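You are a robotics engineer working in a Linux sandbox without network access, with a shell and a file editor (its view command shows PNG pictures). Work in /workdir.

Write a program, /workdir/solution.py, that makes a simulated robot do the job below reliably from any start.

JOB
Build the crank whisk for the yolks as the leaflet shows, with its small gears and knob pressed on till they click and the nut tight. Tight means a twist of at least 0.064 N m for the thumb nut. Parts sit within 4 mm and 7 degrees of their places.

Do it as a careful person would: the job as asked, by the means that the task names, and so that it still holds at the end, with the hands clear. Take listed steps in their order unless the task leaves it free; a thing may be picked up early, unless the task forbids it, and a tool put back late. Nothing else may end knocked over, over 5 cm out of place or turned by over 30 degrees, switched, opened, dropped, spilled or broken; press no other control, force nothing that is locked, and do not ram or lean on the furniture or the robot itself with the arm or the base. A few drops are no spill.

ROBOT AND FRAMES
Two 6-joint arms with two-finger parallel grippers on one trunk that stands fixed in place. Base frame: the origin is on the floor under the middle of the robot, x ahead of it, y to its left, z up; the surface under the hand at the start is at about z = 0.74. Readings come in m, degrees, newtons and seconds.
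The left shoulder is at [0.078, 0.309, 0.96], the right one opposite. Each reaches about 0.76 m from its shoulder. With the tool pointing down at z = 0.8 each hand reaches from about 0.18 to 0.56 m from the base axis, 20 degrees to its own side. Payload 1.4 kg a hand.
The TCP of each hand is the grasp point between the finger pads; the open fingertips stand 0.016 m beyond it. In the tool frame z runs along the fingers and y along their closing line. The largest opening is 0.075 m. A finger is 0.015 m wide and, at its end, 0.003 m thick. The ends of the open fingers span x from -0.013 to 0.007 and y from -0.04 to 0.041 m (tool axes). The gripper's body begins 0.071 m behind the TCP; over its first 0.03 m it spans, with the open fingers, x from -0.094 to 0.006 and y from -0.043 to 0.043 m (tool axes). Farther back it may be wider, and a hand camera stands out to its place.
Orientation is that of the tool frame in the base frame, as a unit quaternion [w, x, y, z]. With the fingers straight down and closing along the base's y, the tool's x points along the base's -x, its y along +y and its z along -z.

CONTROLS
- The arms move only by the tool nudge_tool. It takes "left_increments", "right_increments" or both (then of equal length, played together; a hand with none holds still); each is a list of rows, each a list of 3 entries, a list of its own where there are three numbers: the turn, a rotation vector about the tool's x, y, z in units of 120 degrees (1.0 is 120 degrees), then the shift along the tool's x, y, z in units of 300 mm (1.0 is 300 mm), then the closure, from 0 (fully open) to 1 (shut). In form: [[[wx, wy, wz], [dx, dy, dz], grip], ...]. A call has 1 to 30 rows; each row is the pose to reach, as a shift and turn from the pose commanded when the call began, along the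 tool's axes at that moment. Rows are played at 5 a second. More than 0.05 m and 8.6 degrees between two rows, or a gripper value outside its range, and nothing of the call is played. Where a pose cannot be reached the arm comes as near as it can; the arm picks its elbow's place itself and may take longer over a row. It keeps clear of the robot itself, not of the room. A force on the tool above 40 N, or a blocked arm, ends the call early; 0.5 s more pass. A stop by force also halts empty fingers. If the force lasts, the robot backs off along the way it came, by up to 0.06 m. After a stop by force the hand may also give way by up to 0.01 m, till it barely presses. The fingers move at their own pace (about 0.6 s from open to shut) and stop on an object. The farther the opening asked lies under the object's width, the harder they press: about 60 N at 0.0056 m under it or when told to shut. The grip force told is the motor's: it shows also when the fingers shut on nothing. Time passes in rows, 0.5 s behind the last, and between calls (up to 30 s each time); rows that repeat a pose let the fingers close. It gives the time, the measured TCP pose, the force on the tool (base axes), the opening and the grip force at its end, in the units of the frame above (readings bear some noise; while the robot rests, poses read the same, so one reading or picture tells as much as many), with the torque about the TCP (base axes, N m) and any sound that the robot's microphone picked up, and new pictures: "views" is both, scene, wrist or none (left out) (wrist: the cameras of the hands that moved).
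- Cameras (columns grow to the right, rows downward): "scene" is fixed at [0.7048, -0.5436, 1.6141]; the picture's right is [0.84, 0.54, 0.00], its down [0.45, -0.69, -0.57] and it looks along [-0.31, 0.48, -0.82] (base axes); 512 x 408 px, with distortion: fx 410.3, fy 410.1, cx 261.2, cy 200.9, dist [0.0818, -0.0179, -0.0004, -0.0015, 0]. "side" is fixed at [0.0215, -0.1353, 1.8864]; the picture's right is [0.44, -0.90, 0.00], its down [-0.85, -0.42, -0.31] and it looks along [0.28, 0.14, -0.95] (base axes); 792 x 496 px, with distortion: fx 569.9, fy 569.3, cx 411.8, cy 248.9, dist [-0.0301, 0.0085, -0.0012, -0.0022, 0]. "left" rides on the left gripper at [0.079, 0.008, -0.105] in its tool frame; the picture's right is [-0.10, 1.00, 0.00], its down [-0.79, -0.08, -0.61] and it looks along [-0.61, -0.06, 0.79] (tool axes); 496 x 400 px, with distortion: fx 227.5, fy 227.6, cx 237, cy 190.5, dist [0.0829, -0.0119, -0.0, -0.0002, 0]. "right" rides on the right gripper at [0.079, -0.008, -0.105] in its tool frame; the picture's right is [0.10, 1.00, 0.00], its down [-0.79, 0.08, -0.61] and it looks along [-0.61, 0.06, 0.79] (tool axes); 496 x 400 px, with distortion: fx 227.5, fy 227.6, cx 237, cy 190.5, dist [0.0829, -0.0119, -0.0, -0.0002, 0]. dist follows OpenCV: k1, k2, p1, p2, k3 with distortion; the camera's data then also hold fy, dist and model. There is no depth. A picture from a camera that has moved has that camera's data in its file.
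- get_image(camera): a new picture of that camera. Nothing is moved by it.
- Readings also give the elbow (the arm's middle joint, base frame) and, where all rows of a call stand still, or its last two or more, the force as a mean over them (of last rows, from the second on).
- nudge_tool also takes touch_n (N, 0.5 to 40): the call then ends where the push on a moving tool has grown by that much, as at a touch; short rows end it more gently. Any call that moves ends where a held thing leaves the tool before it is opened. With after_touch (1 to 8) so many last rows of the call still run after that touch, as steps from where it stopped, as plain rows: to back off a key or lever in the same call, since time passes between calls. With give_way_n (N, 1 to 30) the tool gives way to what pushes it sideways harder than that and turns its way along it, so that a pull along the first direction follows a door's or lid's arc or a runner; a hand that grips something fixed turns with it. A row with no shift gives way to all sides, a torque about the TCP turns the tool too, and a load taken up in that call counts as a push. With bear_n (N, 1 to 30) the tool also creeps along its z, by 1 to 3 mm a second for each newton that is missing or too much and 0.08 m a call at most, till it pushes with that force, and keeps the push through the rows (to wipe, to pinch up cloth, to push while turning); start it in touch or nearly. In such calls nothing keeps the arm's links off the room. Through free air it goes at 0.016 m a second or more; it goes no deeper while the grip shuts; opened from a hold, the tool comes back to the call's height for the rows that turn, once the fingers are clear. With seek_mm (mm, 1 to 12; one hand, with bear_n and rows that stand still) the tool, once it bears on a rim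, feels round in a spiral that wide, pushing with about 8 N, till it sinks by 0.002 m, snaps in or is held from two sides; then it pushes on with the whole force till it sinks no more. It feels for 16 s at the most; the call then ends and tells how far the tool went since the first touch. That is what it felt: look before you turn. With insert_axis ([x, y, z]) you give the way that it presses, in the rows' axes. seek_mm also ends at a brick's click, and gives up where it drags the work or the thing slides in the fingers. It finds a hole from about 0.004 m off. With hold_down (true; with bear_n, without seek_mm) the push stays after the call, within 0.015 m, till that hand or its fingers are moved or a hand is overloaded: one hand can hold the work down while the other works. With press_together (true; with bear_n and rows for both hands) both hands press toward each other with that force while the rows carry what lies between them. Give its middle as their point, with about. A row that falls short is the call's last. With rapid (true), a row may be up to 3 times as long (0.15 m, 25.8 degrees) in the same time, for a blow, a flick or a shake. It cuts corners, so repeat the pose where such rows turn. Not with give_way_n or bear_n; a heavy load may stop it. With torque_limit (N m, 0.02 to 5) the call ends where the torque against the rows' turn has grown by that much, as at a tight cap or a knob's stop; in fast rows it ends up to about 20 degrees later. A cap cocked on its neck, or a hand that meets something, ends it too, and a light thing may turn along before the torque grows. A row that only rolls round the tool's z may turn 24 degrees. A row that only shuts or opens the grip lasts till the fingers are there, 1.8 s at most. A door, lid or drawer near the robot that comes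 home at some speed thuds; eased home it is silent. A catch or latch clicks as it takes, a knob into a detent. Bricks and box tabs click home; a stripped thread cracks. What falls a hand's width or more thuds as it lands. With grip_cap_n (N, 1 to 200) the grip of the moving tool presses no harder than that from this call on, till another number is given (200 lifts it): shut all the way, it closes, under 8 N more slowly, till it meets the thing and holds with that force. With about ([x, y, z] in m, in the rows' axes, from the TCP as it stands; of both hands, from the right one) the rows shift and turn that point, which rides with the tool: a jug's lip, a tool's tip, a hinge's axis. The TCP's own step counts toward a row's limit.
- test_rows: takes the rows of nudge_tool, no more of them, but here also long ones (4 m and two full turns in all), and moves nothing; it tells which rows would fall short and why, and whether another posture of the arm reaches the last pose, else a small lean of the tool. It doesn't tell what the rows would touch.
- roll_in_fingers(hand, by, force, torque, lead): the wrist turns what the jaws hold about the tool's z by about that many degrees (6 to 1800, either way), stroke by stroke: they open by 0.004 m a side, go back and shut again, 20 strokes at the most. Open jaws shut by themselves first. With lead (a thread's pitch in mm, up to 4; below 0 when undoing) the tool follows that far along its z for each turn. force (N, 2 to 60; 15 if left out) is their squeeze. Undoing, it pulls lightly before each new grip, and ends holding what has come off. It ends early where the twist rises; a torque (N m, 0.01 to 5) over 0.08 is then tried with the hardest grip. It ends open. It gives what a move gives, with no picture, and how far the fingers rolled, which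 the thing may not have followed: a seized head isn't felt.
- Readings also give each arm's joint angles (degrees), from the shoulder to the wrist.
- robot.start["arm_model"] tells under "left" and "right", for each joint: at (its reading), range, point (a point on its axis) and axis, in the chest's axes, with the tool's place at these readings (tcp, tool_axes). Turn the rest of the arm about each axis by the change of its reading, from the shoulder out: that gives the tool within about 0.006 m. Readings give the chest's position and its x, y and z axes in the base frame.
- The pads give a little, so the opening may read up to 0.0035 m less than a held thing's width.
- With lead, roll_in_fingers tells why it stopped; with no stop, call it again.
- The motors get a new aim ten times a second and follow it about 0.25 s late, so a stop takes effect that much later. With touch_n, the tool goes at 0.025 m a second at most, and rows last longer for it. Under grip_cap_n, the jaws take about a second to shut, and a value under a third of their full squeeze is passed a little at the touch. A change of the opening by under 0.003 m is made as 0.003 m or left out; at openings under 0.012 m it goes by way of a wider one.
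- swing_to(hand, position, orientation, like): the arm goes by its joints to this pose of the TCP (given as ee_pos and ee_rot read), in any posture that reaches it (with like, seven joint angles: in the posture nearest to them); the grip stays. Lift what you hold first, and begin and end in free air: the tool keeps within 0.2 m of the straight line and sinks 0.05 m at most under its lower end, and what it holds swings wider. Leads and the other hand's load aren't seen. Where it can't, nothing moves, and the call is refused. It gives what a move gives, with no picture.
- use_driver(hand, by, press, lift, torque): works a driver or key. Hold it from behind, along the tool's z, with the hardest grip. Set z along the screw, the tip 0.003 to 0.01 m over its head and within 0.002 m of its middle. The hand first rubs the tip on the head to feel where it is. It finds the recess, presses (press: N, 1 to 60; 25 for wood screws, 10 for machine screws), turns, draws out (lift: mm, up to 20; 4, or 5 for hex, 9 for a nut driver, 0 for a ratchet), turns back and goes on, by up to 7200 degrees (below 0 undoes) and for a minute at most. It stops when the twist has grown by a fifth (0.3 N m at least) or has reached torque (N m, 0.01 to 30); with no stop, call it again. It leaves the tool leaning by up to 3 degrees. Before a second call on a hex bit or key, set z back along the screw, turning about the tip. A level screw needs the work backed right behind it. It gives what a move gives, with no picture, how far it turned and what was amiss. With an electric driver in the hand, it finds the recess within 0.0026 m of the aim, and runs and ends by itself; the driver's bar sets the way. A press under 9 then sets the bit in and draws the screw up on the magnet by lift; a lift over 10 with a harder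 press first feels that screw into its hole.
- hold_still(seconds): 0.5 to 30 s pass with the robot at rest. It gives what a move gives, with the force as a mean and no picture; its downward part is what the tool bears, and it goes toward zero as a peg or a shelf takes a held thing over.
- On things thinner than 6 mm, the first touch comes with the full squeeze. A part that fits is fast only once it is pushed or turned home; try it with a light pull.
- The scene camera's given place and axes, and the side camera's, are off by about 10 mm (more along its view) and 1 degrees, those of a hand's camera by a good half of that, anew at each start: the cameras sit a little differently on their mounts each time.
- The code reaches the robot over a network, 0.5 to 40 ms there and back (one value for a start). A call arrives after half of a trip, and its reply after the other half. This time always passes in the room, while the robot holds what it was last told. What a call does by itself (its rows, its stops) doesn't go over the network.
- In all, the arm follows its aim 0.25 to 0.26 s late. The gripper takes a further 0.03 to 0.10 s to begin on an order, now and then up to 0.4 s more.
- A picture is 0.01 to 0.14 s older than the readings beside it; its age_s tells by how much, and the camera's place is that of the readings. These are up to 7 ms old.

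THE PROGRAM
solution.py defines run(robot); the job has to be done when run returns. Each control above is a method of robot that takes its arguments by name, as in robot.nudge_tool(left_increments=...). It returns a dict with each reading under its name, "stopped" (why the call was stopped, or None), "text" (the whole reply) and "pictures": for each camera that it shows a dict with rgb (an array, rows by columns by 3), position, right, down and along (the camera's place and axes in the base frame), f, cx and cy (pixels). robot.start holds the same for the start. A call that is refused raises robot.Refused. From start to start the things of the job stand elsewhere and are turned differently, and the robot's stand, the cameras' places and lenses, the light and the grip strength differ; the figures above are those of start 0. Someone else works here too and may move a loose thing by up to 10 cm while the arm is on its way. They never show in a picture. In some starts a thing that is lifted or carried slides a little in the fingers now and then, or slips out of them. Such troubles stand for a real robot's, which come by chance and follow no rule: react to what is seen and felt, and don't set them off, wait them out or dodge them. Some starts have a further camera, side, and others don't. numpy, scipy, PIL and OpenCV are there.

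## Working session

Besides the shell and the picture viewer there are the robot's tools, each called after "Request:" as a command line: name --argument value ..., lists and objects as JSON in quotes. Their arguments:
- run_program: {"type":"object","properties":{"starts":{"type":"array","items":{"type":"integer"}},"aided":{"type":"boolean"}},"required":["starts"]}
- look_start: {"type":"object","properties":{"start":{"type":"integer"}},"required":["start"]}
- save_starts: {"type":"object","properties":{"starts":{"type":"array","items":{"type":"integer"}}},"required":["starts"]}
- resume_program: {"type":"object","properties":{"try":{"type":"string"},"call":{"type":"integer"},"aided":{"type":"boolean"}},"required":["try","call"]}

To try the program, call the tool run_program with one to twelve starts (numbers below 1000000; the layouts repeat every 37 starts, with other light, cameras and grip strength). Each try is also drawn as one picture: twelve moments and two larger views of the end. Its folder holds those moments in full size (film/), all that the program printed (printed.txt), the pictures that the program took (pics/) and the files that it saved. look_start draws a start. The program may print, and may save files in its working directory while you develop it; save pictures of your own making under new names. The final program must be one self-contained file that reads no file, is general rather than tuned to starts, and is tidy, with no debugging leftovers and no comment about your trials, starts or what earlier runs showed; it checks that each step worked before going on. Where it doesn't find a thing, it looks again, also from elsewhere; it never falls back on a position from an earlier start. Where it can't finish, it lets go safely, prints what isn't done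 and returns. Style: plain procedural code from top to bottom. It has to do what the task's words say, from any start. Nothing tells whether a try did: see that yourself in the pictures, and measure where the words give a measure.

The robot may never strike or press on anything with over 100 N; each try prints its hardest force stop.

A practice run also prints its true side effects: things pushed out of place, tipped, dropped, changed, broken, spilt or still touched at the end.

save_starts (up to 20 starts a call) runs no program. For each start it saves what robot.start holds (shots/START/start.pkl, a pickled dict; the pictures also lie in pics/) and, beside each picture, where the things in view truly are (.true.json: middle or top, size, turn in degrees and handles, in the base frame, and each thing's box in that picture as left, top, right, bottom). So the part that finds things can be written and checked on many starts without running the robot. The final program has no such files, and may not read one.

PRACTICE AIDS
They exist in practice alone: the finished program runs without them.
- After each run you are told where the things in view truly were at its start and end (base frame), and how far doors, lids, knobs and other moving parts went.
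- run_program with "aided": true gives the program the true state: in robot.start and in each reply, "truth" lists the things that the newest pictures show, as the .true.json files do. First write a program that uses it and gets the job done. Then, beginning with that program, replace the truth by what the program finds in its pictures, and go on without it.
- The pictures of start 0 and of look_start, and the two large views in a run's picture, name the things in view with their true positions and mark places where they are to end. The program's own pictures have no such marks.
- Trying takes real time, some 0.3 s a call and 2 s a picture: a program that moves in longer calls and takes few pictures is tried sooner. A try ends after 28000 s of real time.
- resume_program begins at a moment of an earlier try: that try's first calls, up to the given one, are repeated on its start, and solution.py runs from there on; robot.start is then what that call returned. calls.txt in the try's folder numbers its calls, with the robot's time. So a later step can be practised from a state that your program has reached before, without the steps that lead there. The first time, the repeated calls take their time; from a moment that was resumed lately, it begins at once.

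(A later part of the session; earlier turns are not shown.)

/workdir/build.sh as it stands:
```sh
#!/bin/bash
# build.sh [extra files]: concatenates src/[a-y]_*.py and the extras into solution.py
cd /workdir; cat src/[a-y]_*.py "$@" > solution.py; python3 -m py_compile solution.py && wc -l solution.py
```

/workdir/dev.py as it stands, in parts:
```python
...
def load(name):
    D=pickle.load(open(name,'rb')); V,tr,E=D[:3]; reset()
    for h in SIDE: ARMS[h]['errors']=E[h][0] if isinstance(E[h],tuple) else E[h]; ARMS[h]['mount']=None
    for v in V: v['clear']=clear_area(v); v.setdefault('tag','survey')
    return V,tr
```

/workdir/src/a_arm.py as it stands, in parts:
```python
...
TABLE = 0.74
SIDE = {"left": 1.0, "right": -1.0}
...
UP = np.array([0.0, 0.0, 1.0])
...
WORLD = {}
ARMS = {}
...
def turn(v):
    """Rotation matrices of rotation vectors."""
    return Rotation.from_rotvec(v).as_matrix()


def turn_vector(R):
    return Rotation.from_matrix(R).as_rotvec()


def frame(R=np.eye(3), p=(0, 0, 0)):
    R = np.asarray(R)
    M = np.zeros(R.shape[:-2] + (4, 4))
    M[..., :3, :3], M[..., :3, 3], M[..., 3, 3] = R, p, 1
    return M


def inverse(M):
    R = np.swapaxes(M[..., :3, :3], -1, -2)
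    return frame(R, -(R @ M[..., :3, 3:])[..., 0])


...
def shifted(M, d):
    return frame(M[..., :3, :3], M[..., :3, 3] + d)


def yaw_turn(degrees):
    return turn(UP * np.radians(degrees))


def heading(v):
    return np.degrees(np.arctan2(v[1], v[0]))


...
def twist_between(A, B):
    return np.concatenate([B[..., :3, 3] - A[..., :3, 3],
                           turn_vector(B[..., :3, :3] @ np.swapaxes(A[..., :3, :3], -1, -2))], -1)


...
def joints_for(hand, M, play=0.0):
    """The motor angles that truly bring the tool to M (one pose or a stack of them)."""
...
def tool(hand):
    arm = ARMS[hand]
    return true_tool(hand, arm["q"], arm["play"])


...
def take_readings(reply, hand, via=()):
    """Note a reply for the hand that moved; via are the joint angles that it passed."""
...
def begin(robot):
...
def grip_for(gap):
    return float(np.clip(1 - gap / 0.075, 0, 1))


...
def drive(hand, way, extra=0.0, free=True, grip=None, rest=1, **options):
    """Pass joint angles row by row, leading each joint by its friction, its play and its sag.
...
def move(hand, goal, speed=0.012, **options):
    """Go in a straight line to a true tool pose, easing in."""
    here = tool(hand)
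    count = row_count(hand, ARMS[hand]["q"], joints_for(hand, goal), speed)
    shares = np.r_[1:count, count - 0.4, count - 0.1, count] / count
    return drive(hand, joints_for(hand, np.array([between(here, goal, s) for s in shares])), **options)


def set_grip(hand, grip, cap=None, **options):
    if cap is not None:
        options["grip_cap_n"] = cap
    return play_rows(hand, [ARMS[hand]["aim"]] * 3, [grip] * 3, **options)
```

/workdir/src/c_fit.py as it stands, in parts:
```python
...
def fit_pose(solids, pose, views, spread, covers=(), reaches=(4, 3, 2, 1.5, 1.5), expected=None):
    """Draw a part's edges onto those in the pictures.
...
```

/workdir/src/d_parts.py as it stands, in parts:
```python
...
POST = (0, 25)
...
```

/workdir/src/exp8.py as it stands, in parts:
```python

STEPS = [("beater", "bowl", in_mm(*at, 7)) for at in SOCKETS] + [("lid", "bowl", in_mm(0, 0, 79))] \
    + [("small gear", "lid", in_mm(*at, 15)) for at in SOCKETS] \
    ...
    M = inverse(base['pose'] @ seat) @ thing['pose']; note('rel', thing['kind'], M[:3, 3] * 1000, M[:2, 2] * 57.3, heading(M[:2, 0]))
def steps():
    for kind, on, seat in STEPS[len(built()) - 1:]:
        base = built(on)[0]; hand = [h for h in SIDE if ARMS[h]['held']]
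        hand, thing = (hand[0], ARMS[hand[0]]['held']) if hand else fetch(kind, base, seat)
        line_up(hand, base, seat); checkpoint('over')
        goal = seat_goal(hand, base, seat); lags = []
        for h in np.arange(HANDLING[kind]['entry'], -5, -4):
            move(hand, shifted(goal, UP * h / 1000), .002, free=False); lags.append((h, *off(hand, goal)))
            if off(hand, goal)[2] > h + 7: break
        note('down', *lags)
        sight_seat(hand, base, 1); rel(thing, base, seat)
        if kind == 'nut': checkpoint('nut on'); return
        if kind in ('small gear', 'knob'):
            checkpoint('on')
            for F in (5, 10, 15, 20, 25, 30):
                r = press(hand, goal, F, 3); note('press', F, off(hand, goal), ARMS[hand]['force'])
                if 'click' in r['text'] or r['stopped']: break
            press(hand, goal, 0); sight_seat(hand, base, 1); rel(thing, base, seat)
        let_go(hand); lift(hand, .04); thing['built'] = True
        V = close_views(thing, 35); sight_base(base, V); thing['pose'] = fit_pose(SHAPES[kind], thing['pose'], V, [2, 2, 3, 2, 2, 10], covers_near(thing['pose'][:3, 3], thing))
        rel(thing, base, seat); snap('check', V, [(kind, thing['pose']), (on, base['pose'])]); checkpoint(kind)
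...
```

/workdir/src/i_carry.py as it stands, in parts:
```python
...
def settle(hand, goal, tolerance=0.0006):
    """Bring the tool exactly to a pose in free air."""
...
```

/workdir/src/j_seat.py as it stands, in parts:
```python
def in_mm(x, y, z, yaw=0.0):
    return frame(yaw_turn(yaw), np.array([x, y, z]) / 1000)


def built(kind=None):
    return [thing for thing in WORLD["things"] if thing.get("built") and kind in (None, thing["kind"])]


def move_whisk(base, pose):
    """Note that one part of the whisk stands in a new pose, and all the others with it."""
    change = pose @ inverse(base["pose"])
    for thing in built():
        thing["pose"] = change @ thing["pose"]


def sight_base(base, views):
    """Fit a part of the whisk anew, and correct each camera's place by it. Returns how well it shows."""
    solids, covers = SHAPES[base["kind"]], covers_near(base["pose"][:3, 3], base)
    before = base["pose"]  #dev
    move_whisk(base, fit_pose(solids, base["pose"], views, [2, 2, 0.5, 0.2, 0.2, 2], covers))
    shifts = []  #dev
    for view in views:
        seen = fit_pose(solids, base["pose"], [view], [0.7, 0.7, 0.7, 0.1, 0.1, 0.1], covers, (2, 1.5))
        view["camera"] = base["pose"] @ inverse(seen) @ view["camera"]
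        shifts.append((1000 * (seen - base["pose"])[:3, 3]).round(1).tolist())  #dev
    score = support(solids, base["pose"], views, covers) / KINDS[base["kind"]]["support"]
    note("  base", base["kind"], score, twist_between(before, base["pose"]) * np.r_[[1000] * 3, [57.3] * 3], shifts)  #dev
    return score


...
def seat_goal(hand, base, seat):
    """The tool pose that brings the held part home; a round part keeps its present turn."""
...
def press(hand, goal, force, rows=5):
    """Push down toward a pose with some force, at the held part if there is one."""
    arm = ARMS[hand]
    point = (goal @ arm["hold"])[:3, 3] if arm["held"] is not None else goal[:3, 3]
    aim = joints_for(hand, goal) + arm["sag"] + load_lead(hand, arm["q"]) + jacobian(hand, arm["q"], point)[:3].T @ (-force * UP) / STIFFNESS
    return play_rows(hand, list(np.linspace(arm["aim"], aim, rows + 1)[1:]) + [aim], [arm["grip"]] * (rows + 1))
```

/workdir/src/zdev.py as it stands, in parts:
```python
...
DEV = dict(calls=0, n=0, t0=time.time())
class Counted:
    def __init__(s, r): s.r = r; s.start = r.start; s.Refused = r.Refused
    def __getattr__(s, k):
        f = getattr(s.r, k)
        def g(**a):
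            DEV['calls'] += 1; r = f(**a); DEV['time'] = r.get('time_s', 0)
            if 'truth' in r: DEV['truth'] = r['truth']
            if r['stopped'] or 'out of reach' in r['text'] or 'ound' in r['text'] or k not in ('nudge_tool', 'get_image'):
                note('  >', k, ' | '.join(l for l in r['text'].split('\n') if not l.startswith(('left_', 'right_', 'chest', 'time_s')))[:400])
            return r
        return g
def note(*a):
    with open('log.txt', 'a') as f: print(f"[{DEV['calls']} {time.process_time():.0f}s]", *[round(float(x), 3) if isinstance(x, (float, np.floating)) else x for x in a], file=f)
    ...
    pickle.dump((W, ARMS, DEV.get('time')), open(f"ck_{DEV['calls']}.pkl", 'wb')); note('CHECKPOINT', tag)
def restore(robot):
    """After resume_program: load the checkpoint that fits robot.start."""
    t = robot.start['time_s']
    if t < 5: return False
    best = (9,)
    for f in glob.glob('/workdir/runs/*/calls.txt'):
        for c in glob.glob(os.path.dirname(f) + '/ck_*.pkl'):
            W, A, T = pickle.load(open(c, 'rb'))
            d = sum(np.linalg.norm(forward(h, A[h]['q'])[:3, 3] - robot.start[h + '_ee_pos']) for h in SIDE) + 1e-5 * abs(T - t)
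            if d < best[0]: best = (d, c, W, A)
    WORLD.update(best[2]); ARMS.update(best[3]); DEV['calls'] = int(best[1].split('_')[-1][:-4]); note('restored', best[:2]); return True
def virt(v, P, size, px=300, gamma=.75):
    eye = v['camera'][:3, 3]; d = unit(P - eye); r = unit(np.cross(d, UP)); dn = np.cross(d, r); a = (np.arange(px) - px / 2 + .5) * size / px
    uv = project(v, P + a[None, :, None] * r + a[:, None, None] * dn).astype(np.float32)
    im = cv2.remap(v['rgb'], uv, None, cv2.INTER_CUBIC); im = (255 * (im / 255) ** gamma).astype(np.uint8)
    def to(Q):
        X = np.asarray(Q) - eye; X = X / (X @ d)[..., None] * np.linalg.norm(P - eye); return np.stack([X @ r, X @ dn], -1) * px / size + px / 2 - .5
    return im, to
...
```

```bash
cd /workdir && python3 - <<'E'
s=open('/workdir/src/j_seat.py').read()
s=s.replace('''    for thing in built():
        thing["pose"] = change''','''    for thing in [base] if base["kind"] == "crank" else built():
        thing["pose"] = change''')
s=s.replace('''    move_whisk(base, fit_pose(solids, base["pose"], views, [2, 2, 0.5, 0.2, 0.2, 2], covers))
''','''    upright = frame(yaw_turn(heading(base["pose"][:2, 0])), np.r_[base["pose"][:2, 3], base["level"]])
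    move_whisk(base, fit_pose(solids, base["pose"], views, [2, 2, 0.1, 0.05, 0.05, 2], covers, expected=upright))
''')
s=s.replace('[0.7, 0.7, 0.7, 0.1, 0.1, 0.1]','[1, 1, 1, 0.1, 0.1, 0.1]')
open('/workdir/src/j_seat.py','w').write(s)
s=open('/workdir/src/exp8.py').read()
s=s.replace('in_mm(0, 0, 79)','in_mm(0, 0, 78)')
s=s.replace('''def steps():
''','''def steps():
    for t in built(): t.setdefault('level', TABLE + dict(bowl=0, lid=.078).get(t['kind'], 0))
''').replace("thing['built'] = True","thing['built'] = True; thing['level'] = base['level'] + seat[2, 3]")
open('/workdir/src/exp8.py','w').write(s)
E
./build.sh src/zdev.py src/exp8.py
```

```text
2077 solution.py
```

Request:
resume_program --try "016_start1" --call 357 --aided true

```text
start 1: the program ran to its end; ended at 1204 s after 287 calls; force stops 0; side effects: none; picture: runs/018_start1/film.png
truly, at the start (base frame, m): beating bowl middle [0.448, 0.18, 0.784], turned -90.0 degrees; wire beater middle [0.385, 0.33, 0.763], turned -52.0 degrees; wire beater middle [0.498, 0.318, 0.755], turned 114.0 degrees; gear lid middle [0.464, 0.582, 0.789], turned -121.0 degrees; drive gear middle [0.583, -0.228, 0.776], turned -87.0 degrees; gear cover middle [0.328, -0.139, 0.767], turned 59.0 degrees; crank arm middle [0.596, 0.23, 0.75], turned 154.0 degrees; small gear middle [0.419, 0.002, 0.758], turned 6.0 degrees; small gear middle [0.347, 0.231, 0.748], turned 96.0 degrees; thumb nut middle [0.407, 0.073, 0.747], turned -14.0 degrees; crank knob middle [0.557, -0.032, 0.762], turned 161.0 degrees; beater board middle [0.482, 0.467, 0.753], turned -71.0 degrees; gear board middle [0.478, -0.132, 0.745], turned -100.0 degrees
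truly, at the end (base frame, m): beating bowl middle [0.459, 0.193, 0.784], turned 127.0 degrees; gear lid middle [0.475, 0.171, 0.857], turned 127.0 degrees; drive gear middle [0.499, 0.166, 0.853], turned 135.0 degrees; gear cover middle [0.389, -0.141, 0.767], turned -143.0 degrees; crank arm middle [0.596, 0.23, 0.75], turned 154.0 degrees; small gear middle [0.459, 0.219, 0.842], turned 16.0 degrees; small gear middle [0.485, 0.185, 0.842], turned 67.0 degrees; thumb nut middle [0.407, 0.073, 0.747], turned -14.0 degrees; crank knob middle [0.555, -0.037, 0.762], turned -134.0 degrees; gear board middle [0.478, -0.132, 0.745], turned -100.0 degrees; beater board middle [0.482, 0.467, 0.753], turned -71.0 degrees
```

```bash
cd /workdir && W=330 ./L '018*' | grep -v '^ \+[~^]' | grep -v ' base \| hold '
```

```text
== 018_start1
[357 0s] restored (0.007286706038453519, '/workdir/runs/016_start1/ck_357.pkl')
[361 1s] inspect small gear [0.52, 0.52] trust 2.119 moved [-0.2 -0.76 -0.01] tilt 0.046
[361 3s] plan small gear left direct 3.785 cost 3.785 lean 0 take 0.996 own 1.755 
[366 3s] hover small gear 2.243 [0.38 0.2 0.04]
[374 3s] gripped small gear gap 21.4 55.1 off [-0.65 -0.27 -1.66]
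[388 5s] miss [0.81 -0.83 0.51 -0.04 -0.75 0. ]
[394 5s] miss [0.65 0.06 0.51 -0.6 -0.46 0. ]
[395 5s] CHECKPOINT over
[399 5s] down (10, 0.0, -0.3, 9.0) (6, 1.2, -0.0, 7.4) (2, 0.1, 0.2, 2.5) (-2, 0.2, 0.3, 0.5)
[401 6s] rel small gear [0.21 -0.11 0.76] [0.19 -0.25] -111.115
[401 6s] CHECKPOINT on
[402 6s] press 5 [-0.3 1.1 -0.2] [-0.5 0.5 4.4]
[403 6s] press 10 [-0.9 1.1 -0.9] [-0.1 0.1 7.6]
[404 6s] press 15 [-1.1 1.4 -2.1] [-1.7 0.7 12.6]
[405 6s] press 20 [-0.8 1.6 -3.6] [0.3 -0.2 18.3]
[406 6s] press 25 [-1.1 1.8 -4.5] [-0.5 1.3 21.2]
[407 6s] press 30 [-3.1 2.1 -6.9] [0.7 -0.4 26.6]
[410 6s] rel small gear [0.49 -0.85 0.4 ] [0.13 -0.15] -111.434
[420 7s] rel small gear [-0.65 -0.55 0.26] [-0.08 0.65] -110.851
[420 7s] CHECKPOINT small gear
[427 8s] inspect small gear [0.53, 0.53] trust 2.198 moved [-0.13 -0.42 -0.01] tilt 0.009
[427 9s] plan small gear left direct 4.713 cost 4.713 lean -12 take 1.208 own 2.002 
[432 10s] hover small gear 2.215 [0.09 0.07 -0.09]
[437 10s] gripped small gear gap 21.4 55.2 off [-0.87 -0.59 -0.62]
[451 11s] miss [-0.76 -0.39 -0.03 0.6 0.81 -0.01]
[454 11s] CHECKPOINT over
[458 11s] down (10, 1.3, -0.3, 8.8) (6, -0.0, -0.1, 5.9) (2, 0.8, -0.1, 1.5) (-2, 1.1, -0.3, 1.1)
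[460 12s] rel small gear [-0.25 -0.67 1.4 ] [-0.65 0.18] -150.227
[460 12s] CHECKPOINT on
[461 12s] press 5 [1.1 0.4 -0.3] [-1. 0.4 4.3]
[462 12s] press 10 [0.7 0.8 -1.5] [-2.7 0.4 8.8]
[463 12s] press 15 [1.6 1. -3.6] [1.1 1. 15.3]
[464 12s] press 20 [1.1 1.5 -4.6] [-1.3 -0.3 17.1]
[465 12s] press 25 [1.2 1.5 -5.6] [1.4 0.1 23.2]
[466 12s] press 30 [-0.6 2.2 -7.6] [0.9 0.3 26.5]
[469 12s] rel small gear [-0.13 -0.8 0.22] [-0.61 0.39] -150.211
[476 13s] rel small gear [0.32 -0.52 0.52] [-0.91 0.31] -150.912
[476 13s] CHECKPOINT small gear
[480 14s] inspect drive gear [0.5, 0.51] trust 1.686 moved [0.05 -0.11 0.02] tilt 0.087
[480 16s] plan drive gear right direct 2.506 cost 2.506 lean 42 take 0.386 own 1.562 
[483 16s] hover drive gear 2.083 [-0.09 -0.07 -0.43]
[489 16s] gripped drive gear gap 19.9 55.0 off [0.02 0.25 -0.19]
[503 17s] miss [0.72 -0.9 -1.91 -0.49 0. 2.27]
[509 17s] miss [2.15 -0.34 1.04 -0.03 -0.15 6.98]
[515 18s] miss [2.13 2.22 -2.35 -0.49 -1.23 19.7 ]
[517 18s] CHECKPOINT over
[522 18s] down (64, -3.6, -3.3, 64.3) (60, -3.3, -2.6, 64.4) (56, -1.4, -1.3, 64.3)
[524 18s] rel drive gear [-0.07 0.47 64.08] [-0.52 -0.12] -11.539
[532 19s] rel drive gear [2.49 -0.95 61.84] [1.69 -0.75] -10.133
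[532 19s] CHECKPOINT drive gear
[537 20s] inspect cover [0.52, 0.52] trust 1.238 moved [0.04 0.05 -0.54] tilt 0.449
[537 25s] plan cover right direct inf cost 26.848 lean 0 take 0.462 own 1.152 stage
[540 26s] hover cover 1.352 [0.24 -0.54 0.39]
[546 26s] gripped cover gap 33.0 55.0 off [-0.21 -0.39 -0.86]
[551 26s] put cover [1.02 0.72 0.49] gap 33.0
[557 28s] inspect cover [0.54, 0.54] trust 1.286 moved [-0.91 -0.02 -0.49] tilt 0.058
[557 30s] plan cover right direct inf cost 28.862 lean 0 take 0.505 own 1.152 stage
[560 31s] hover cover 1.43 [0.41 -0.13 0.33]
[565 31s] gripped cover gap 33.0 54.9 off [0.24 0.57 -0.81]
[570 31s] put cover [0.52 -0. 0.48] gap 33.0
[577 31s] inspect cover [0.56] trust 1.328 moved [-0.82 0.47 -0.42] tilt 0.715
[577 33s] plan cover right direct inf cost 30.857 lean 0 take 0.49 own 1.152 stage
[580 33s] hover cover 1.328 [-0.1 -0.01 0. ]
[587 34s] gripped cover gap 33.0 55.0 off [-0.3 0.23 0.2 ]
[593 34s] put cover [1.09 0.57 0.38] gap 33.0
[599 34s] inspect cover [0.56] trust 1.341 moved [-0.37 0.08 -0.41] tilt 0.107
[599 36s] plan cover right direct inf cost 32.866 lean 0 take 0.507 own 1.147 stage
[602 36s] hover cover 1.342 [0.06 0.14 0.07]
[608 36s] gripped cover gap 33.0 54.5 off [1.23 -0.26 0.58]
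[613 37s] put cover [1.52 0.6 0.71] gap 33.0
[623 37s] inspect cover [0.57] trust 1.346 moved [0.03 -0.38 -0.66] tilt 0.033
[623 39s] plan cover right direct inf cost 34.869 lean 0 take 0.512 own 1.153 stage
[629 39s] hover cover 1.404 [0.11 -0.21 0.39]
[637 39s] gripped cover gap 32.3 55.2 off [-0.05 0.25 -0.33]
[642 39s] put cover [0.24 0.21 1.34] gap 32.3
[644 39s] Traceback (most recent call last):
 File "solution.py", line 2076, in run
 try: steps()
 File "solution.py", line 2055, in steps
 hand, thing = (hand[0], ARMS[hand[0]]['held']) if hand else fetch(kind, base, seat)
TypeError: cannot unpack non-iterable NoneType object
```

```bash
cd /workdir && python3 - <<'E'
s=open('/workdir/src/j_seat.py').read()
s=s.replace('''        thing["pose"] = change @ thing["pose"]
''','''        thing["pose"] = pose if thing is base else change @ thing["pose"]
''')
open('/workdir/src/j_seat.py','w').write(s)
s=open('/workdir/src/zdev.py').read()
s=s.replace('''            if r['stopped'] or 'out of reach' in r['text'] or 'ound' in r['text'] or k not in ('nudge_tool', 'get_image'):
                note('  >', k, ' | '.join(l for l in r['text'].split('\\n') if not l.startswith(('left_', 'right_', 'chest', 'time_s')))[:400])
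''','''            odd = [l for l in r['text'].split('\\n') if not l.startswith(('left_', 'right_', 'chest', 'time_s')) and 'joints allow' not in l]
            if odd and k != 'get_image': note('  >', k[:5], ' | '.join(odd)[:400], [x for x in r if x not in DEV.setdefault('keys', set(r))])
''')
s=s.replace("WORLD.update(best[2]); ARMS.update(best[3]);","WORLD.update(best[2]); ARMS.update(best[3]); [t.update(pose=frame(turn(turn_vector(t['pose'][:3, :3])), t['pose'][:3, 3])) for t in WORLD['things']];")
open('/workdir/src/zdev.py','w').write(s)
E
cat > src/exp9.py <<'E'

def off(hand, goal): return (1000 * (tool(hand) - goal)[:3, 3]).round(1)
def run(robot):
    robot = Counted(robot); begin(robot); restore(robot)
    hand = 'left'; base = built('lid')[0]; seat = in_mm(21, -16, 15); goal = seat_goal(hand, base, seat)
    r = robot.hold_still(seconds=.5); note(list(r), r['text'])
    for h in (6, 2, -2):
        move(hand, shifted(goal, UP * h / 1000), .002, free=False); note(h, off(hand, goal))
    for F in (5, 10, 20, 30, 36, 42, 0, -5, -10):
        r = press(hand, goal, F, 3); note('press', F, off(hand, goal), ARMS[hand]['force'], r['stopped'])
    press(hand, goal, 0)
E
./build.sh src/zdev.py src/exp9.py
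```

```text
2044 solution.py
```

Request:
resume_program --try "018_start1" --call 395 --aided true

```text
start 1: the program ran to its end; ended at 749 s after 14 calls; force stops 0; side effects: whisk pinion is still touched; picture: runs/019_start1/film.png
truly, at the start (base frame, m): beating bowl middle [0.448, 0.18, 0.784], turned -90.0 degrees; wire beater middle [0.385, 0.33, 0.763], turned -52.0 degrees; wire beater middle [0.498, 0.318, 0.755], turned 114.0 degrees; gear lid middle [0.464, 0.582, 0.789], turned -121.0 degrees; drive gear middle [0.583, -0.228, 0.776], turned -87.0 degrees; gear cover middle [0.328, -0.139, 0.767], turned 59.0 degrees; crank arm middle [0.596, 0.23, 0.75], turned 154.0 degrees; small gear middle [0.419, 0.002, 0.758], turned 6.0 degrees; small gear middle [0.347, 0.231, 0.748], turned 96.0 degrees; thumb nut middle [0.407, 0.073, 0.747], turned -14.0 degrees; crank knob middle [0.557, -0.032, 0.762], turned 161.0 degrees; beater board middle [0.482, 0.467, 0.753], turned -71.0 degrees; gear board middle [0.478, -0.132, 0.745], turned -100.0 degrees
truly, at the end (base frame, m): beating bowl middle [0.459, 0.193, 0.784], turned 127.0 degrees; wire beater middle [0.484, 0.186, 0.796], turned 107.0 degrees; wire beater middle [0.458, 0.219, 0.805], turned 125.0 degrees; gear lid middle [0.474, 0.171, 0.857], turned 127.0 degrees; drive gear middle [0.583, -0.228, 0.776], turned -87.0 degrees; gear cover middle [0.328, -0.139, 0.767], turned 59.0 degrees; crank arm middle [0.596, 0.23, 0.75], turned 154.0 degrees; small gear middle [0.457, 0.219, 0.85], turned 14.0 degrees; small gear middle [0.347, 0.231, 0.748], turned 96.0 degrees; thumb nut middle [0.407, 0.073, 0.747], turned -14.0 degrees; crank knob middle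 [0.557, -0.032, 0.762], turned 161.0 degrees; beater board middle [0.482, 0.467, 0.753], turned -71.0 degrees; whisk leaflet middle [0.79, 0.154, 0.873], turned -94.0 degrees; gear board middle [0.478, -0.132, 0.745], turned -100.0 degrees
```

```bash
cd /workdir && W=500 ./L '019*' | grep -v '^left_\|^right_\|^chest'
```

```text
== 019_start1
[395 0s] restored (0.0009907253377698655, '/workdir/runs/018_start1/ck_395.pkl')
[396 0s] ['stopped', 'text', 'time_s', 'left_ee_pos', 'left_ee_rot', 'left_force', 'left_mean force', 'left_wrist_torque', 'left_finger_gap', 'left_finger_force', 'left_joint angles', 'left_elbow', 'right_ee_pos', 'right_ee_rot', 'right_force', 'right_mean force', 'right_wrist_torque', 'right_finger_gap', 'right_finger_force', 'right_joint angles', 'right_elbow', 'chest position', 'chest axes', 'truth', 'pictures'] time_s: 730.6
[397 0s] 6 [-0.1 -0.3 5.6]
[398 0s] 2 [0.6 -0.2 2.6]
[399 0s] -2 [1.1 -0. 0.7]
[400 0s] press 5 [-0. 1.4 -0. ] [-1. 0.4 3.7] None
[401 0s] press 10 [-0.3 1.8 -0.9] [1.4 0.9 9.2] None
[402 0s] > nudge heard: snap []
[402 0s] press 20 [-0.8 2.4 -3.7] [0.3 -0.1 17.5] None
[403 0s] press 30 [-2.9 3.2 -6.5] [-0.3 -0.2 26.9] None
[404 0s] press 36 [-5.2 4.2 -12.5] [-1.3 0.1 29.1] None
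[405 0s] press 42 [-5. 4. -13.6] [0.4 -0.8 35.4] None
[406 0s] press 0 [-1.1 0.7 -1.4] [0.5 0.2 -1. ] None
[407 0s] press -5 [-0.3 0.2 8.1] [2.5 -0.3 -0.8] None
[408 0s] press -10 [1.9 -1.1 18. ] [-1.7 1. -1.7] None
```

```bash
cd /workdir
sed -i "s/if 'click' in r\['text'\]/if 'heard' in r['text']/" src/exp8.py && ./build.sh src/zdev.py src/exp8.py
```

```text
2077 solution.py
```

Request:
resume_program --try "018_start1" --call 476 --aided true

```text
start 1: the program ran to its end; ended at 1262 s after 232 calls; force stops 0; side effects: whisk nut is still touched; picture: runs/020_start1/film.png
truly, at the start (base frame, m): beating bowl middle [0.448, 0.18, 0.784], turned -90.0 degrees; wire beater middle [0.385, 0.33, 0.763], turned -52.0 degrees; wire beater middle [0.498, 0.318, 0.755], turned 114.0 degrees; gear lid middle [0.464, 0.582, 0.789], turned -121.0 degrees; drive gear middle [0.583, -0.228, 0.776], turned -87.0 degrees; gear cover middle [0.328, -0.139, 0.767], turned 59.0 degrees; crank arm middle [0.596, 0.23, 0.75], turned 154.0 degrees; small gear middle [0.419, 0.002, 0.758], turned 6.0 degrees; small gear middle [0.347, 0.231, 0.748], turned 96.0 degrees; thumb nut middle [0.407, 0.073, 0.747], turned -14.0 degrees; crank knob middle [0.557, -0.032, 0.762], turned 161.0 degrees; beater board middle [0.482, 0.467, 0.753], turned -71.0 degrees; gear board middle [0.478, -0.132, 0.745], turned -100.0 degrees
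truly, at the end (base frame, m): beating bowl middle [0.459, 0.193, 0.784], turned 127.0 degrees; wire beater middle [0.484, 0.186, 0.796], turned 107.0 degrees; gear lid middle [0.474, 0.172, 0.857], turned 127.0 degrees; drive gear middle [0.438, 0.178, 0.859], turned -42.0 degrees; gear cover middle [0.46, 0.193, 0.85], turned 127.0 degrees; crank arm middle [0.449, 0.201, 0.878], turned 65.0 degrees; small gear middle [0.459, 0.22, 0.842], turned 16.0 degrees; small gear middle [0.484, 0.186, 0.842], turned 67.0 degrees; thumb nut middle [0.438, 0.178, 0.899], turned 132.0 degrees; crank knob middle [0.555, -0.037, 0.762], turned -134.0 degrees; gear board middle [0.478, -0.132, 0.745], turned -100.0 degrees; beater board middle [0.482, 0.467, 0.753], turned -71.0 degrees; whisk leaflet middle [0.79, 0.154, 0.873], turned -94.0 degrees
```

```bash
cd /workdir; W=400 ./L '020*' | grep -v '^ \+[~^]' | grep -v ' hover \| inspect '
```

```text
== 020_start1
[476 0s] restored (0.009942498628500862, '/workdir/runs/018_start1/ck_476.pkl')
[480 3s] plan drive gear right direct 2.496 cost 2.496 lean 42 take 0.386 own 1.562 
[490 3s] gripped drive gear gap 19.9 54.9 off [-0.02 0.11 0.36]
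[495 4s] base lid 1.089 [-0.67 0.63 -0.08 0.04 -0.04 -0.98] [[-0.0, -0.2, -0.4], [0.5, 0.5, -0.1]]
[495 4s] hold drive gear 1.654 [-1.28 1.03 0.72 -2.43 -0.02 -1.41]
[506 5s] base lid 0.829 [0.06 0.34 0.04 -0.02 0.02 -0.39] [[0.1, 0.0, 0.3], [0.2, 0.2, 0.1]]
[506 5s] hold drive gear 1.799 [0.39 0.08 0.51 -0.28 -0.31 -0.26]
[506 5s] miss [-0.39 0.71 1.22 0.04 -0.04 0. ]
[510 5s] CHECKPOINT over
[528 5s] down (64, 0.4, -0.1, 61.4) (60, 1.1, 0.5, 63.0) (56, 0.5, 0.0, 56.0) (52, 0.6, 0.3, 51.8) (48, 1.1, 0.5, 49.4) (44, 0.9, 0.6, 48.7) (40, 1.0, 0.3, 43.4) (36, 0.8, 0.6, 35.4) (32, 0.4, 0.9, 32.4) (28, 0.6, 1.0, 30.7) (24, 0.8, 0.5, 24.2) (20, 0.9, 0.4, 20.0) (16, 0.6, 0.5, 16.8) (12, 0.8, 0.2, 12.8) (8, 0.6, 0.3, 8.2) (4, 1.1, 0.3, 6.0) (0, 0.7, 0.1, -0.4) (-4, 0.9, 0.6, -0.8)
[530 5s] base lid 1.095 [0.04 -1.27 -0.04 0.03 -0. -0.43] [[0.0, -0.1, 0.0], [0.5, -1.2, -0.7]]
[530 5s] hold drive gear 1.793 [-0.41 -0.12 0.54 0.74 -0.09 0.22]
[530 5s] rel drive gear [0.81 -2.32 -0.88] [0.2 0.51] -75.995
[537 6s] base lid 1.322 [-0.86 0.71 0.02 -0.02 -0.03 0.28] [[0.4, 1.1, 0.6], [0.5, -0.1, -0.2]]
[537 6s] rel drive gear [-0.31 -1.11 -0.93] [-0.54 0.12] -74.85
[537 6s] CHECKPOINT drive gear
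[541 11s] plan cover left direct 2.5 cost 2.5 lean 18 take 0.459 own 1.523 
[551 11s] gripped cover gap 32.5 55.3 off [0.14 -0.77 0.21]
[556 11s] base lid 0.995 [0.37 -0.17 -0.07 0.08 0.03 0.72] [[0.0, 0.0, -0.2], [0.1, -0.0, -0.4]]
[556 12s] hold cover 1.233 [-1.07 1.24 -0.71 -2.52 -1.35 0.98]
[569 12s] base lid 0.808 [0.57 -0.08 0.03 -0.03 0.02 -0.17] [[0.1, 0.1, 0.2], [-0.2, -0.1, -0.4]]
[569 12s] hold cover 1.254 [0.14 -0.94 0.2 0.21 -0.06 0.14]
[569 12s] miss [0.96 0.69 0.52 0.14 -0.18 -0.02]
[574 12s] base lid 0.831 [-0.12 0.01 0. 0.01 -0. 0.03] [[0.0, 0.0, 0.1], [-0.0, 0.0, -0.4]]
[574 13s] hold cover 1.23 [-0.15 0. -0.22 0.04 -0.04 0.14]
[574 13s] miss [-0.18 0.19 0.21 -0.06 0.12 0.08]
[577 13s] CHECKPOINT over
[583 13s] down (18, 1.7, -0.1, 18.9) (14, 1.6, 0.1, 15.2) (10, 0.4, -0.6, 11.0) (6, 1.3, -0.6, 7.7) (2, 1.7, -0.2, 3.0) (-2, 2.0, 0.0, 1.9)
[585 13s] base lid 0.772 [0.03 0.47 0.01 -0. -0.02 -0.06] [[0.1, 0.4, -0.1], [0.0, -0.7, -0.1]]
[585 13s] hold cover 1.444 [0.05 -0.41 0.53 0.53 0.27 -0.79]
[585 13s] rel cover [-1.7 -1.41 1.32] [0.41 -0.43] 0.663
[591 14s] base lid 0.721 [-0.03 0.37 0.05 -0. -0.01 0.46] [[0.1, 0.2, 0.2], [-0.1, 0.1, 0.1]]
[591 14s] rel cover [-1.52 -1.04 -0.06] [0.13 -0.21] -0.054
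[591 14s] CHECKPOINT cover
[595 18s] plan crank left direct inf cost 5.088 lean 24 take 0.622 own 1.894 stage
[605 18s] gripped crank gap 28.8 55.3 off [-0.07 0.06 -1.64]
[610 18s] put crank [-0.32 -0.56 -0.14] gap 28.8
[616 20s] plan crank left direct 2.885 cost 2.885 lean 12 take 0.571 own 1.615 
[626 20s] gripped crank gap 29.0 55.3 off [-0.8 -0.82 -0.59]
[633 21s] base lid 0.737 [-0.3 -0.3 -0.07 -0.03 -0.04 -0.25] [[0.2, -0.4, -0.1], [-0.4, -0.5, -0.2]]
[633 21s] hold crank 1.189 [0.44 0.08 0.54 0.39 0.05 -0.59]
[639 21s] base lid 0.794 [0.24 -0.04 0. 0.01 0.02 0. ] [[0.4, 0.2, 0.2], [-0.3, -0.5, -0.3]]
[639 21s] hold crank 1.196 [-0.14 -0.44 0.09 -1.05 -0.2 0.04]
[639 21s] miss [1.1 -0.29 -0.33 -0.18 0.94 0. ]
[645 22s] base lid 0.816 [0.25 0.12 0.02 -0. -0. 0.13] [[0.3, 0.1, 0.3], [-0.4, -0.6, -0.4]]
[645 22s] hold crank 1.183 [0.04 0.21 0.06 0.05 0.12 -0.09]
[645 22s] miss [-0. -0.35 -0.16 -0.35 -0.07 0.13]
[648 22s] CHECKPOINT over
[654 22s] down (16, -0.2, -0.8, 15.8) (12, 0.5, 0.0, 12.7) (8, 0.3, 0.4, 8.3) (4, 0.4, 0.1, 4.1) (0, 0.2, -0.3, 0.1) (-4, 0.3, -0.4, -0.2)
[656 22s] base lid 0.81 [-0.12 -0.06 -0.03 0. -0.05 0.35] [[0.3, 0.1, -0.2], [-0.4, -0.7, -0.2]]
[656 22s] hold crank 1.243 [-0.16 -0.08 -0.44 0.43 -0.05 0.03]
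[656 22s] rel crank [-0.13 -0.09 0.01] [0.4 -0.35] -0.641
[664 23s] base lid 0.817 [-0.06 0.69 0.03 -0. 0.09 -0.36] [[0.1, 0.1, -0.3], [-0.1, -0.0, 0.4]]
[664 23s] rel crank [-0.84 -0.17 0.51] [2.97 0.9 ] -0.204
[664 23s] CHECKPOINT crank
[668 26s] plan nut left direct 3.007 cost 3.007 lean 0 take 0.784 own 1.142 
[676 26s] gripped nut gap 23.1 54.9 off [0.53 -1.71 0.97]
[683 27s] base lid 0.999 [-0.5 -0.76 -0.01 0. -0.02 0.12] [[0.3, 0.2, 0.2], [0.1, -0.6, -0.3]]
[683 27s] hold nut 0.921 [-1.06 -0.35 1.23 1.12 0.51 -0.79]
[692 28s] base lid 1.03 [0.19 -0.28 0.02 -0. 0.03 0.12] [[0.1, -0.0, 0.3], [-0.0, -0.3, -0.0]]
[692 28s] hold nut 0.941 [0.17 0.15 -0.41 -0.8 -0.48 0. ]
[692 28s] miss [0.98 -0.28 -0.8 -0.62 -0.88 0. ]
[698 28s] base lid 0.985 [-0.15 -0.22 -0.01 0. 0.01 0.13] [[0.1, -0.1, 0.2], [0.1, -0.1, -0.1]]
[698 28s] hold nut 0.916 [0.19 0.03 -0.37 0.14 0.2 -0. ]
[698 28s] miss [-0.62 -0.21 -0.41 0.11 0.18 0. ]
[701 28s] CHECKPOINT over
[706 28s] down (12, 0.5, -0.1, 11.1) (8, 1.1, -0.2, 9.8) (4, 0.7, -0.4, 6.3) (0, 0.7, -0.2, 6.2) (-4, 0.7, 0.0, 5.8)
[708 29s] base lid 1.062 [-0.18 -0.25 -0.01 -0.02 -0.02 -0.17] [[0.5, 0.0, 0.1], [-0.2, -0.3, -0.2]]
[708 29s] hold nut 0.993 [-0.31 0.3 0.28 0.26 -0.12 -0. ]
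[708 29s] rel nut [0.1 -0.65 5.65] [0.44 0.53] 20.167
[708 29s] CHECKPOINT nut on
```

```bash
cd /workdir
cat > src/exp9.py <<'E'

def off(hand, goal): return (1000 * (tool(hand) - goal)[:3, 3]).round(1)
def rel(thing, base, seat):
    M = inverse(base['pose'] @ seat) @ thing['pose']; note('rel', thing['kind'], M[:3, 3] * 1000, M[:2, 2] * 57.3, heading(M[:2, 0]))
def run(robot):
    robot = Counted(robot); begin(robot); restore(robot)
    hand = 'left'; arm = ARMS[hand]; base = built('lid')[0]; seat = in_mm(*POST, 67.3); goal = seat_goal(hand, base, seat); nut = arm['held']
    note(np.degrees(arm['q']), arm['hold'][:3, 3] * 1000)
    for k in range(6):
        r = robot.roll_in_fingers(hand=hand, by=360, force=15, torque=0.09, lead=1.0); take_readings(r, hand); arm['aim'] = arm['q'].copy()
        note(off(hand, goal), np.degrees(arm['q']), arm['gap'], [(t['name'], t['centre'], t.get('yaw')) for t in robot.get_image(camera='right')['truth'] if t['name'][:5] in ('thumb', 'crank', 'beati')])
        if k == 0: note(r['truth'][0])
        if 'twist' in r['text'] and 'rose' in r['text']: break
E
./build.sh src/zdev.py src/exp9.py
```

```text
2046 solution.py
```

Request:
resume_program --try "020_start1" --call 708 --aided true

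```text
start 1: the program ran to its end; ended at 1667 s after 12 calls; force stops 0; side effects: none; picture: runs/021_start1/film.png
truly, at the start (base frame, m): beating bowl middle [0.448, 0.18, 0.784], turned -90.0 degrees; wire beater middle [0.385, 0.33, 0.763], turned -52.0 degrees; wire beater middle [0.498, 0.318, 0.755], turned 114.0 degrees; gear lid middle [0.464, 0.582, 0.789], turned -121.0 degrees; drive gear middle [0.583, -0.228, 0.776], turned -87.0 degrees; gear cover middle [0.328, -0.139, 0.767], turned 59.0 degrees; crank arm middle [0.596, 0.23, 0.75], turned 154.0 degrees; small gear middle [0.419, 0.002, 0.758], turned 6.0 degrees; small gear middle [0.347, 0.231, 0.748], turned 96.0 degrees; thumb nut middle [0.407, 0.073, 0.747], turned -14.0 degrees; crank knob middle [0.557, -0.032, 0.762], turned 161.0 degrees; beater board middle [0.482, 0.467, 0.753], turned -71.0 degrees; gear board middle [0.478, -0.132, 0.745], turned -100.0 degrees
truly, at the end (base frame, m): beating bowl middle [0.459, 0.193, 0.784], turned 127.0 degrees; wire beater middle [0.485, 0.186, 0.796], turned 107.0 degrees; gear lid middle [0.476, 0.171, 0.857], turned 128.0 degrees; drive gear middle [0.44, 0.177, 0.859], turned -40.0 degrees; gear cover middle [0.461, 0.192, 0.85], turned 128.0 degrees; crank arm middle [0.465, 0.176, 0.878], turned -3.0 degrees; small gear middle [0.459, 0.219, 0.842], turned 16.0 degrees; small gear middle [0.486, 0.186, 0.842], turned 67.0 degrees; thumb nut middle [0.44, 0.177, 0.898], turned 133.0 degrees; crank knob middle [0.555, -0.037, 0.762], turned -134.0 degrees; beater board middle [0.482, 0.467, 0.753], turned -71.0 degrees; gear board middle [0.478, -0.132, 0.745], turned -100.0 degrees; whisk leaflet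 middle [0.79, 0.154, 0.873], turned -94.0 degrees
```

```bash
cd /workdir; W=500 ./L '021*'
```

```text
== 021_start1
[701 0s] restored (0.010656780384338505, '/workdir/runs/020_start1/ck_701.pkl')
[701 0s] [-12.23 26.17 -4.99 -21.88 0.21 97.93] [0.17 -0.17 21.3 ]
[702 0s] > roll_ fingers rolled: 229.0 | strokes: 5 []
[703 0s] [1.1 0.8 7.4] [-24.82 27.16 -4.41 -23.5 -0.12 -95.95] 0.075 [('beating bowl', [0.459, 0.193, 0.784], 127.0), ('crank arm', [0.449, 0.201, 0.878], 65.0), ('thumb nut', [0.438, 0.178, 0.899], -94.0), ('crank knob', [0.555, -0.037, 0.762], -134.0)]
[703 0s] {'name': 'beating bowl', 'centre': [0.459, 0.193, 0.784], 'size': [0.141, 0.141, 0.088], 'yaw': 127.0, 'tilt': 0, 'foot_top_z': [0.74, 0.828]}
[704 0s] > roll_ fingers rolled: 34.0 | strokes: 2 []
[705 0s] [2.7 -1.1 3.2] [-24.85 27.95 -4.67 -23.83 -0.4 -96.23] 0.075 [('beating bowl', [0.459, 0.193, 0.784], 127.0), ('crank arm', [0.45, 0.201, 0.878], 65.0), ('thumb nut', [0.439, 0.178, 0.899], -127.0), ('crank knob', [0.555, -0.037, 0.762], -134.0)]
[706 0s] > roll_ fingers rolled: 75.0 | strokes: 3 []
[707 0s] [2.6 -0.5 -1.8] [-24.85 28.1 -3.73 -24.9 -0.24 -96.07] 0.075 [('beating bowl', [0.459, 0.193, 0.784], 127.0), ('crank arm', [0.449, 0.2, 0.878], 66.0), ('thumb nut', [0.439, 0.177, 0.898], 159.0), ('crank knob', [0.555, -0.037, 0.762], -134.0)]
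[708 0s] > roll_ fingers rolled: 23.0 | strokes: 2 []
[709 0s] [3.4 -3.7 -7.1] [-24.52 25.56 1.31 -27.2 0.32 -117.56] 0.075 [('beating bowl', [0.459, 0.193, 0.784], 127.0), ('crank arm', [0.448, 0.2, 0.878], 72.0), ('thumb nut', [0.44, 0.177, 0.898], 137.0), ('crank knob', [0.555, -0.037, 0.762], -134.0)]
[710 0s] > roll_ fingers rolled: 51.0 | strokes: 3 []
[711 0s] [4.6 0.4 -6.2] [-23.92 26.29 -0.07 -27.23 -0.6 -108.07] 0.075 [('beating bowl', [0.459, 0.193, 0.784], 127.0), ('crank arm', [0.46, 0.192, 0.879], 37.0), ('thumb nut', [0.44, 0.177, 0.898], 133.0), ('crank knob', [0.555, -0.037, 0.762], -134.0)]
[712 0s] > roll_ fingers rolled: 40.0 | strokes: 2 []
[713 0s] [4.8 0.7 -10.2] [-24.1 28.11 -1.92 -27.07 -1.11 -98.92] 0.074 [('beating bowl', [0.459, 0.193, 0.784], 127.0), ('crank arm', [0.465, 0.176, 0.878], -3.0), ('thumb nut', [0.44, 0.177, 0.898], 133.0), ('crank knob', [0.555, -0.037, 0.762], -134.0)]
```

```bash
cd /workdir && python3 - <<'E'
s=open('/workdir/src/zdev.py').read()
a=s.index('def restore'); b=s.index('def virt')
s=s[:a]+'''def restore(robot):
    """After resume_program: load the checkpoint named in /workdir/ck.txt (try call)."""
    if robot.start.get('time_s', 9) < 5: return False
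    run, call = open('/workdir/ck.txt').read().split()
    W, A, T = pickle.load(open(f'/workdir/runs/{run}/ck_{call}.pkl', 'rb'))
    WORLD.update(W); ARMS.update(A); DEV['calls'] = int(call); note('restored', run, call); return True
'''+s[b:]
s=s.replace("if not l.startswith(('left_', 'right_', 'chest', 'time_s')) and 'joints allow' not in l]","if l.split(':')[0] not in DEV.setdefault('std', [x.split(':')[0] for x in s.start['text'].split('\\n')] + ['left_mean force', 'right_mean force']) and l.split(':')[0] not in STD and 'joints allow' not in l]")
s=s.replace("class Counted:","STD = ['time_s', 'chest position', 'chest axes'] + [h + '_' + k for h in SIDE for k in ('ee_pos', 'ee_rot', 'force', 'wrist_torque', 'finger_gap', 'finger_force', 'joint angles', 'elbow', 'mean force')]\nclass Counted:")
s=s.replace("if l.split(':')[0] not in DEV.setdefault('std', [x.split(':')[0] for x in s.start['text'].split('\\n')] + ['left_mean force', 'right_mean force']) and l.split","if l.split")
s=s.replace(", [x for x in r if x not in DEV.setdefault('keys', set(r))])",")")
open('/workdir/src/zdev.py','w').write(s)
E
echo 020_start1 708 > ck.txt
cat > src/exp9.py <<'E'

def off(hand, goal): return (1000 * (tool(hand) - goal)[:3, 3]).round(1)
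def rel(thing, base, seat):
    M = inverse(base['pose'] @ seat) @ thing['pose']; note('rel', thing['kind'], M[:3, 3] * 1000, M[:2, 2] * 57.3, heading(M[:2, 0]))
def tr(robot): return [(t['centre'][2], t['yaw']) for t in robot.get_image(camera='right')['truth'] if t['name'][:7] in ('thumb n', 'crank a', 'beating')]
def run(robot):
    robot = Counted(robot); begin(robot); restore(robot)
    hand = 'left'; arm = ARMS[hand]; base = built('lid')[0]; seat = in_mm(*POST, 67.3); nut = arm['held']
    start = shifted(seat_goal(hand, base, seat), UP * .0055); axis = base['pose'] @ seat
    def at(a, dz=0): return shifted(axis @ frame(yaw_turn(-a)) @ inverse(axis) @ start, UP * dz)
    for k in range(4):
        for a in range(20, 181, 20):
            way = joints_for(hand, np.array([at(b, -.003 - .0005 * k) for b in np.arange(a - 16, a + 1, 4)]))
            r = drive(hand, way, free=False, rest=2); lag = twist_between(tool(hand), at(a))
            note(k, a, lag[:3] * 1000, round(lag[5] * 57.3, 2), np.round(np.degrees(arm['aim'] - arm['q'])[5], 2), r['left_wrist_torque'][2], tr(robot))
            if 'crack' in r['text']: return
        z = (tool(hand) - start)[2, 3]
        set_grip(hand, grip_for(.034)); drive(hand, joints_for(hand, np.array([at(b, z) for b in np.arange(180, -1, -6)])), free=False); settle(hand, at(0, z)); set_grip(hand, 1.0)
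E
./build.sh src/zdev.py src/exp9.py
```

```text
2047 solution.py
```

Request:
resume_program --try "020_start1" --call 708 --aided true

```text
start 1: the program ran to its end; ended at 1382 s after 96 calls; force stops 0; side effects: whisk nut is still touched; picture: runs/022_start1/film.png
truly, at the start (base frame, m): beating bowl middle [0.448, 0.18, 0.784], turned -90.0 degrees; wire beater middle [0.385, 0.33, 0.763], turned -52.0 degrees; wire beater middle [0.498, 0.318, 0.755], turned 114.0 degrees; gear lid middle [0.464, 0.582, 0.789], turned -121.0 degrees; drive gear middle [0.583, -0.228, 0.776], turned -87.0 degrees; gear cover middle [0.328, -0.139, 0.767], turned 59.0 degrees; crank arm middle [0.596, 0.23, 0.75], turned 154.0 degrees; small gear middle [0.419, 0.002, 0.758], turned 6.0 degrees; small gear middle [0.347, 0.231, 0.748], turned 96.0 degrees; thumb nut middle [0.407, 0.073, 0.747], turned -14.0 degrees; crank knob middle [0.557, -0.032, 0.762], turned 161.0 degrees; beater board middle [0.482, 0.467, 0.753], turned -71.0 degrees; gear board middle [0.478, -0.132, 0.745], turned -100.0 degrees
truly, at the end (base frame, m): beating bowl middle [0.459, 0.193, 0.784], turned 127.0 degrees; wire beater middle [0.483, 0.185, 0.796], turned 107.0 degrees; gear lid middle [0.473, 0.17, 0.857], turned 124.0 degrees; drive gear middle [0.438, 0.178, 0.859], turned -45.0 degrees; gear cover middle [0.46, 0.192, 0.85], turned 124.0 degrees; crank arm middle [0.45, 0.2, 0.878], turned 62.0 degrees; small gear middle [0.46, 0.218, 0.842], turned 16.0 degrees; small gear middle [0.483, 0.184, 0.842], turned 67.0 degrees; thumb nut middle [0.438, 0.178, 0.897], turned 131.0 degrees; crank knob middle [0.555, -0.037, 0.762], turned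 -134.0 degrees; gear board middle [0.478, -0.132, 0.745], turned -100.0 degrees; beater board middle [0.482, 0.467, 0.753], turned -71.0 degrees; whisk leaflet middle [0.79, 0.154, 0.873], turned -94.0 degrees
```

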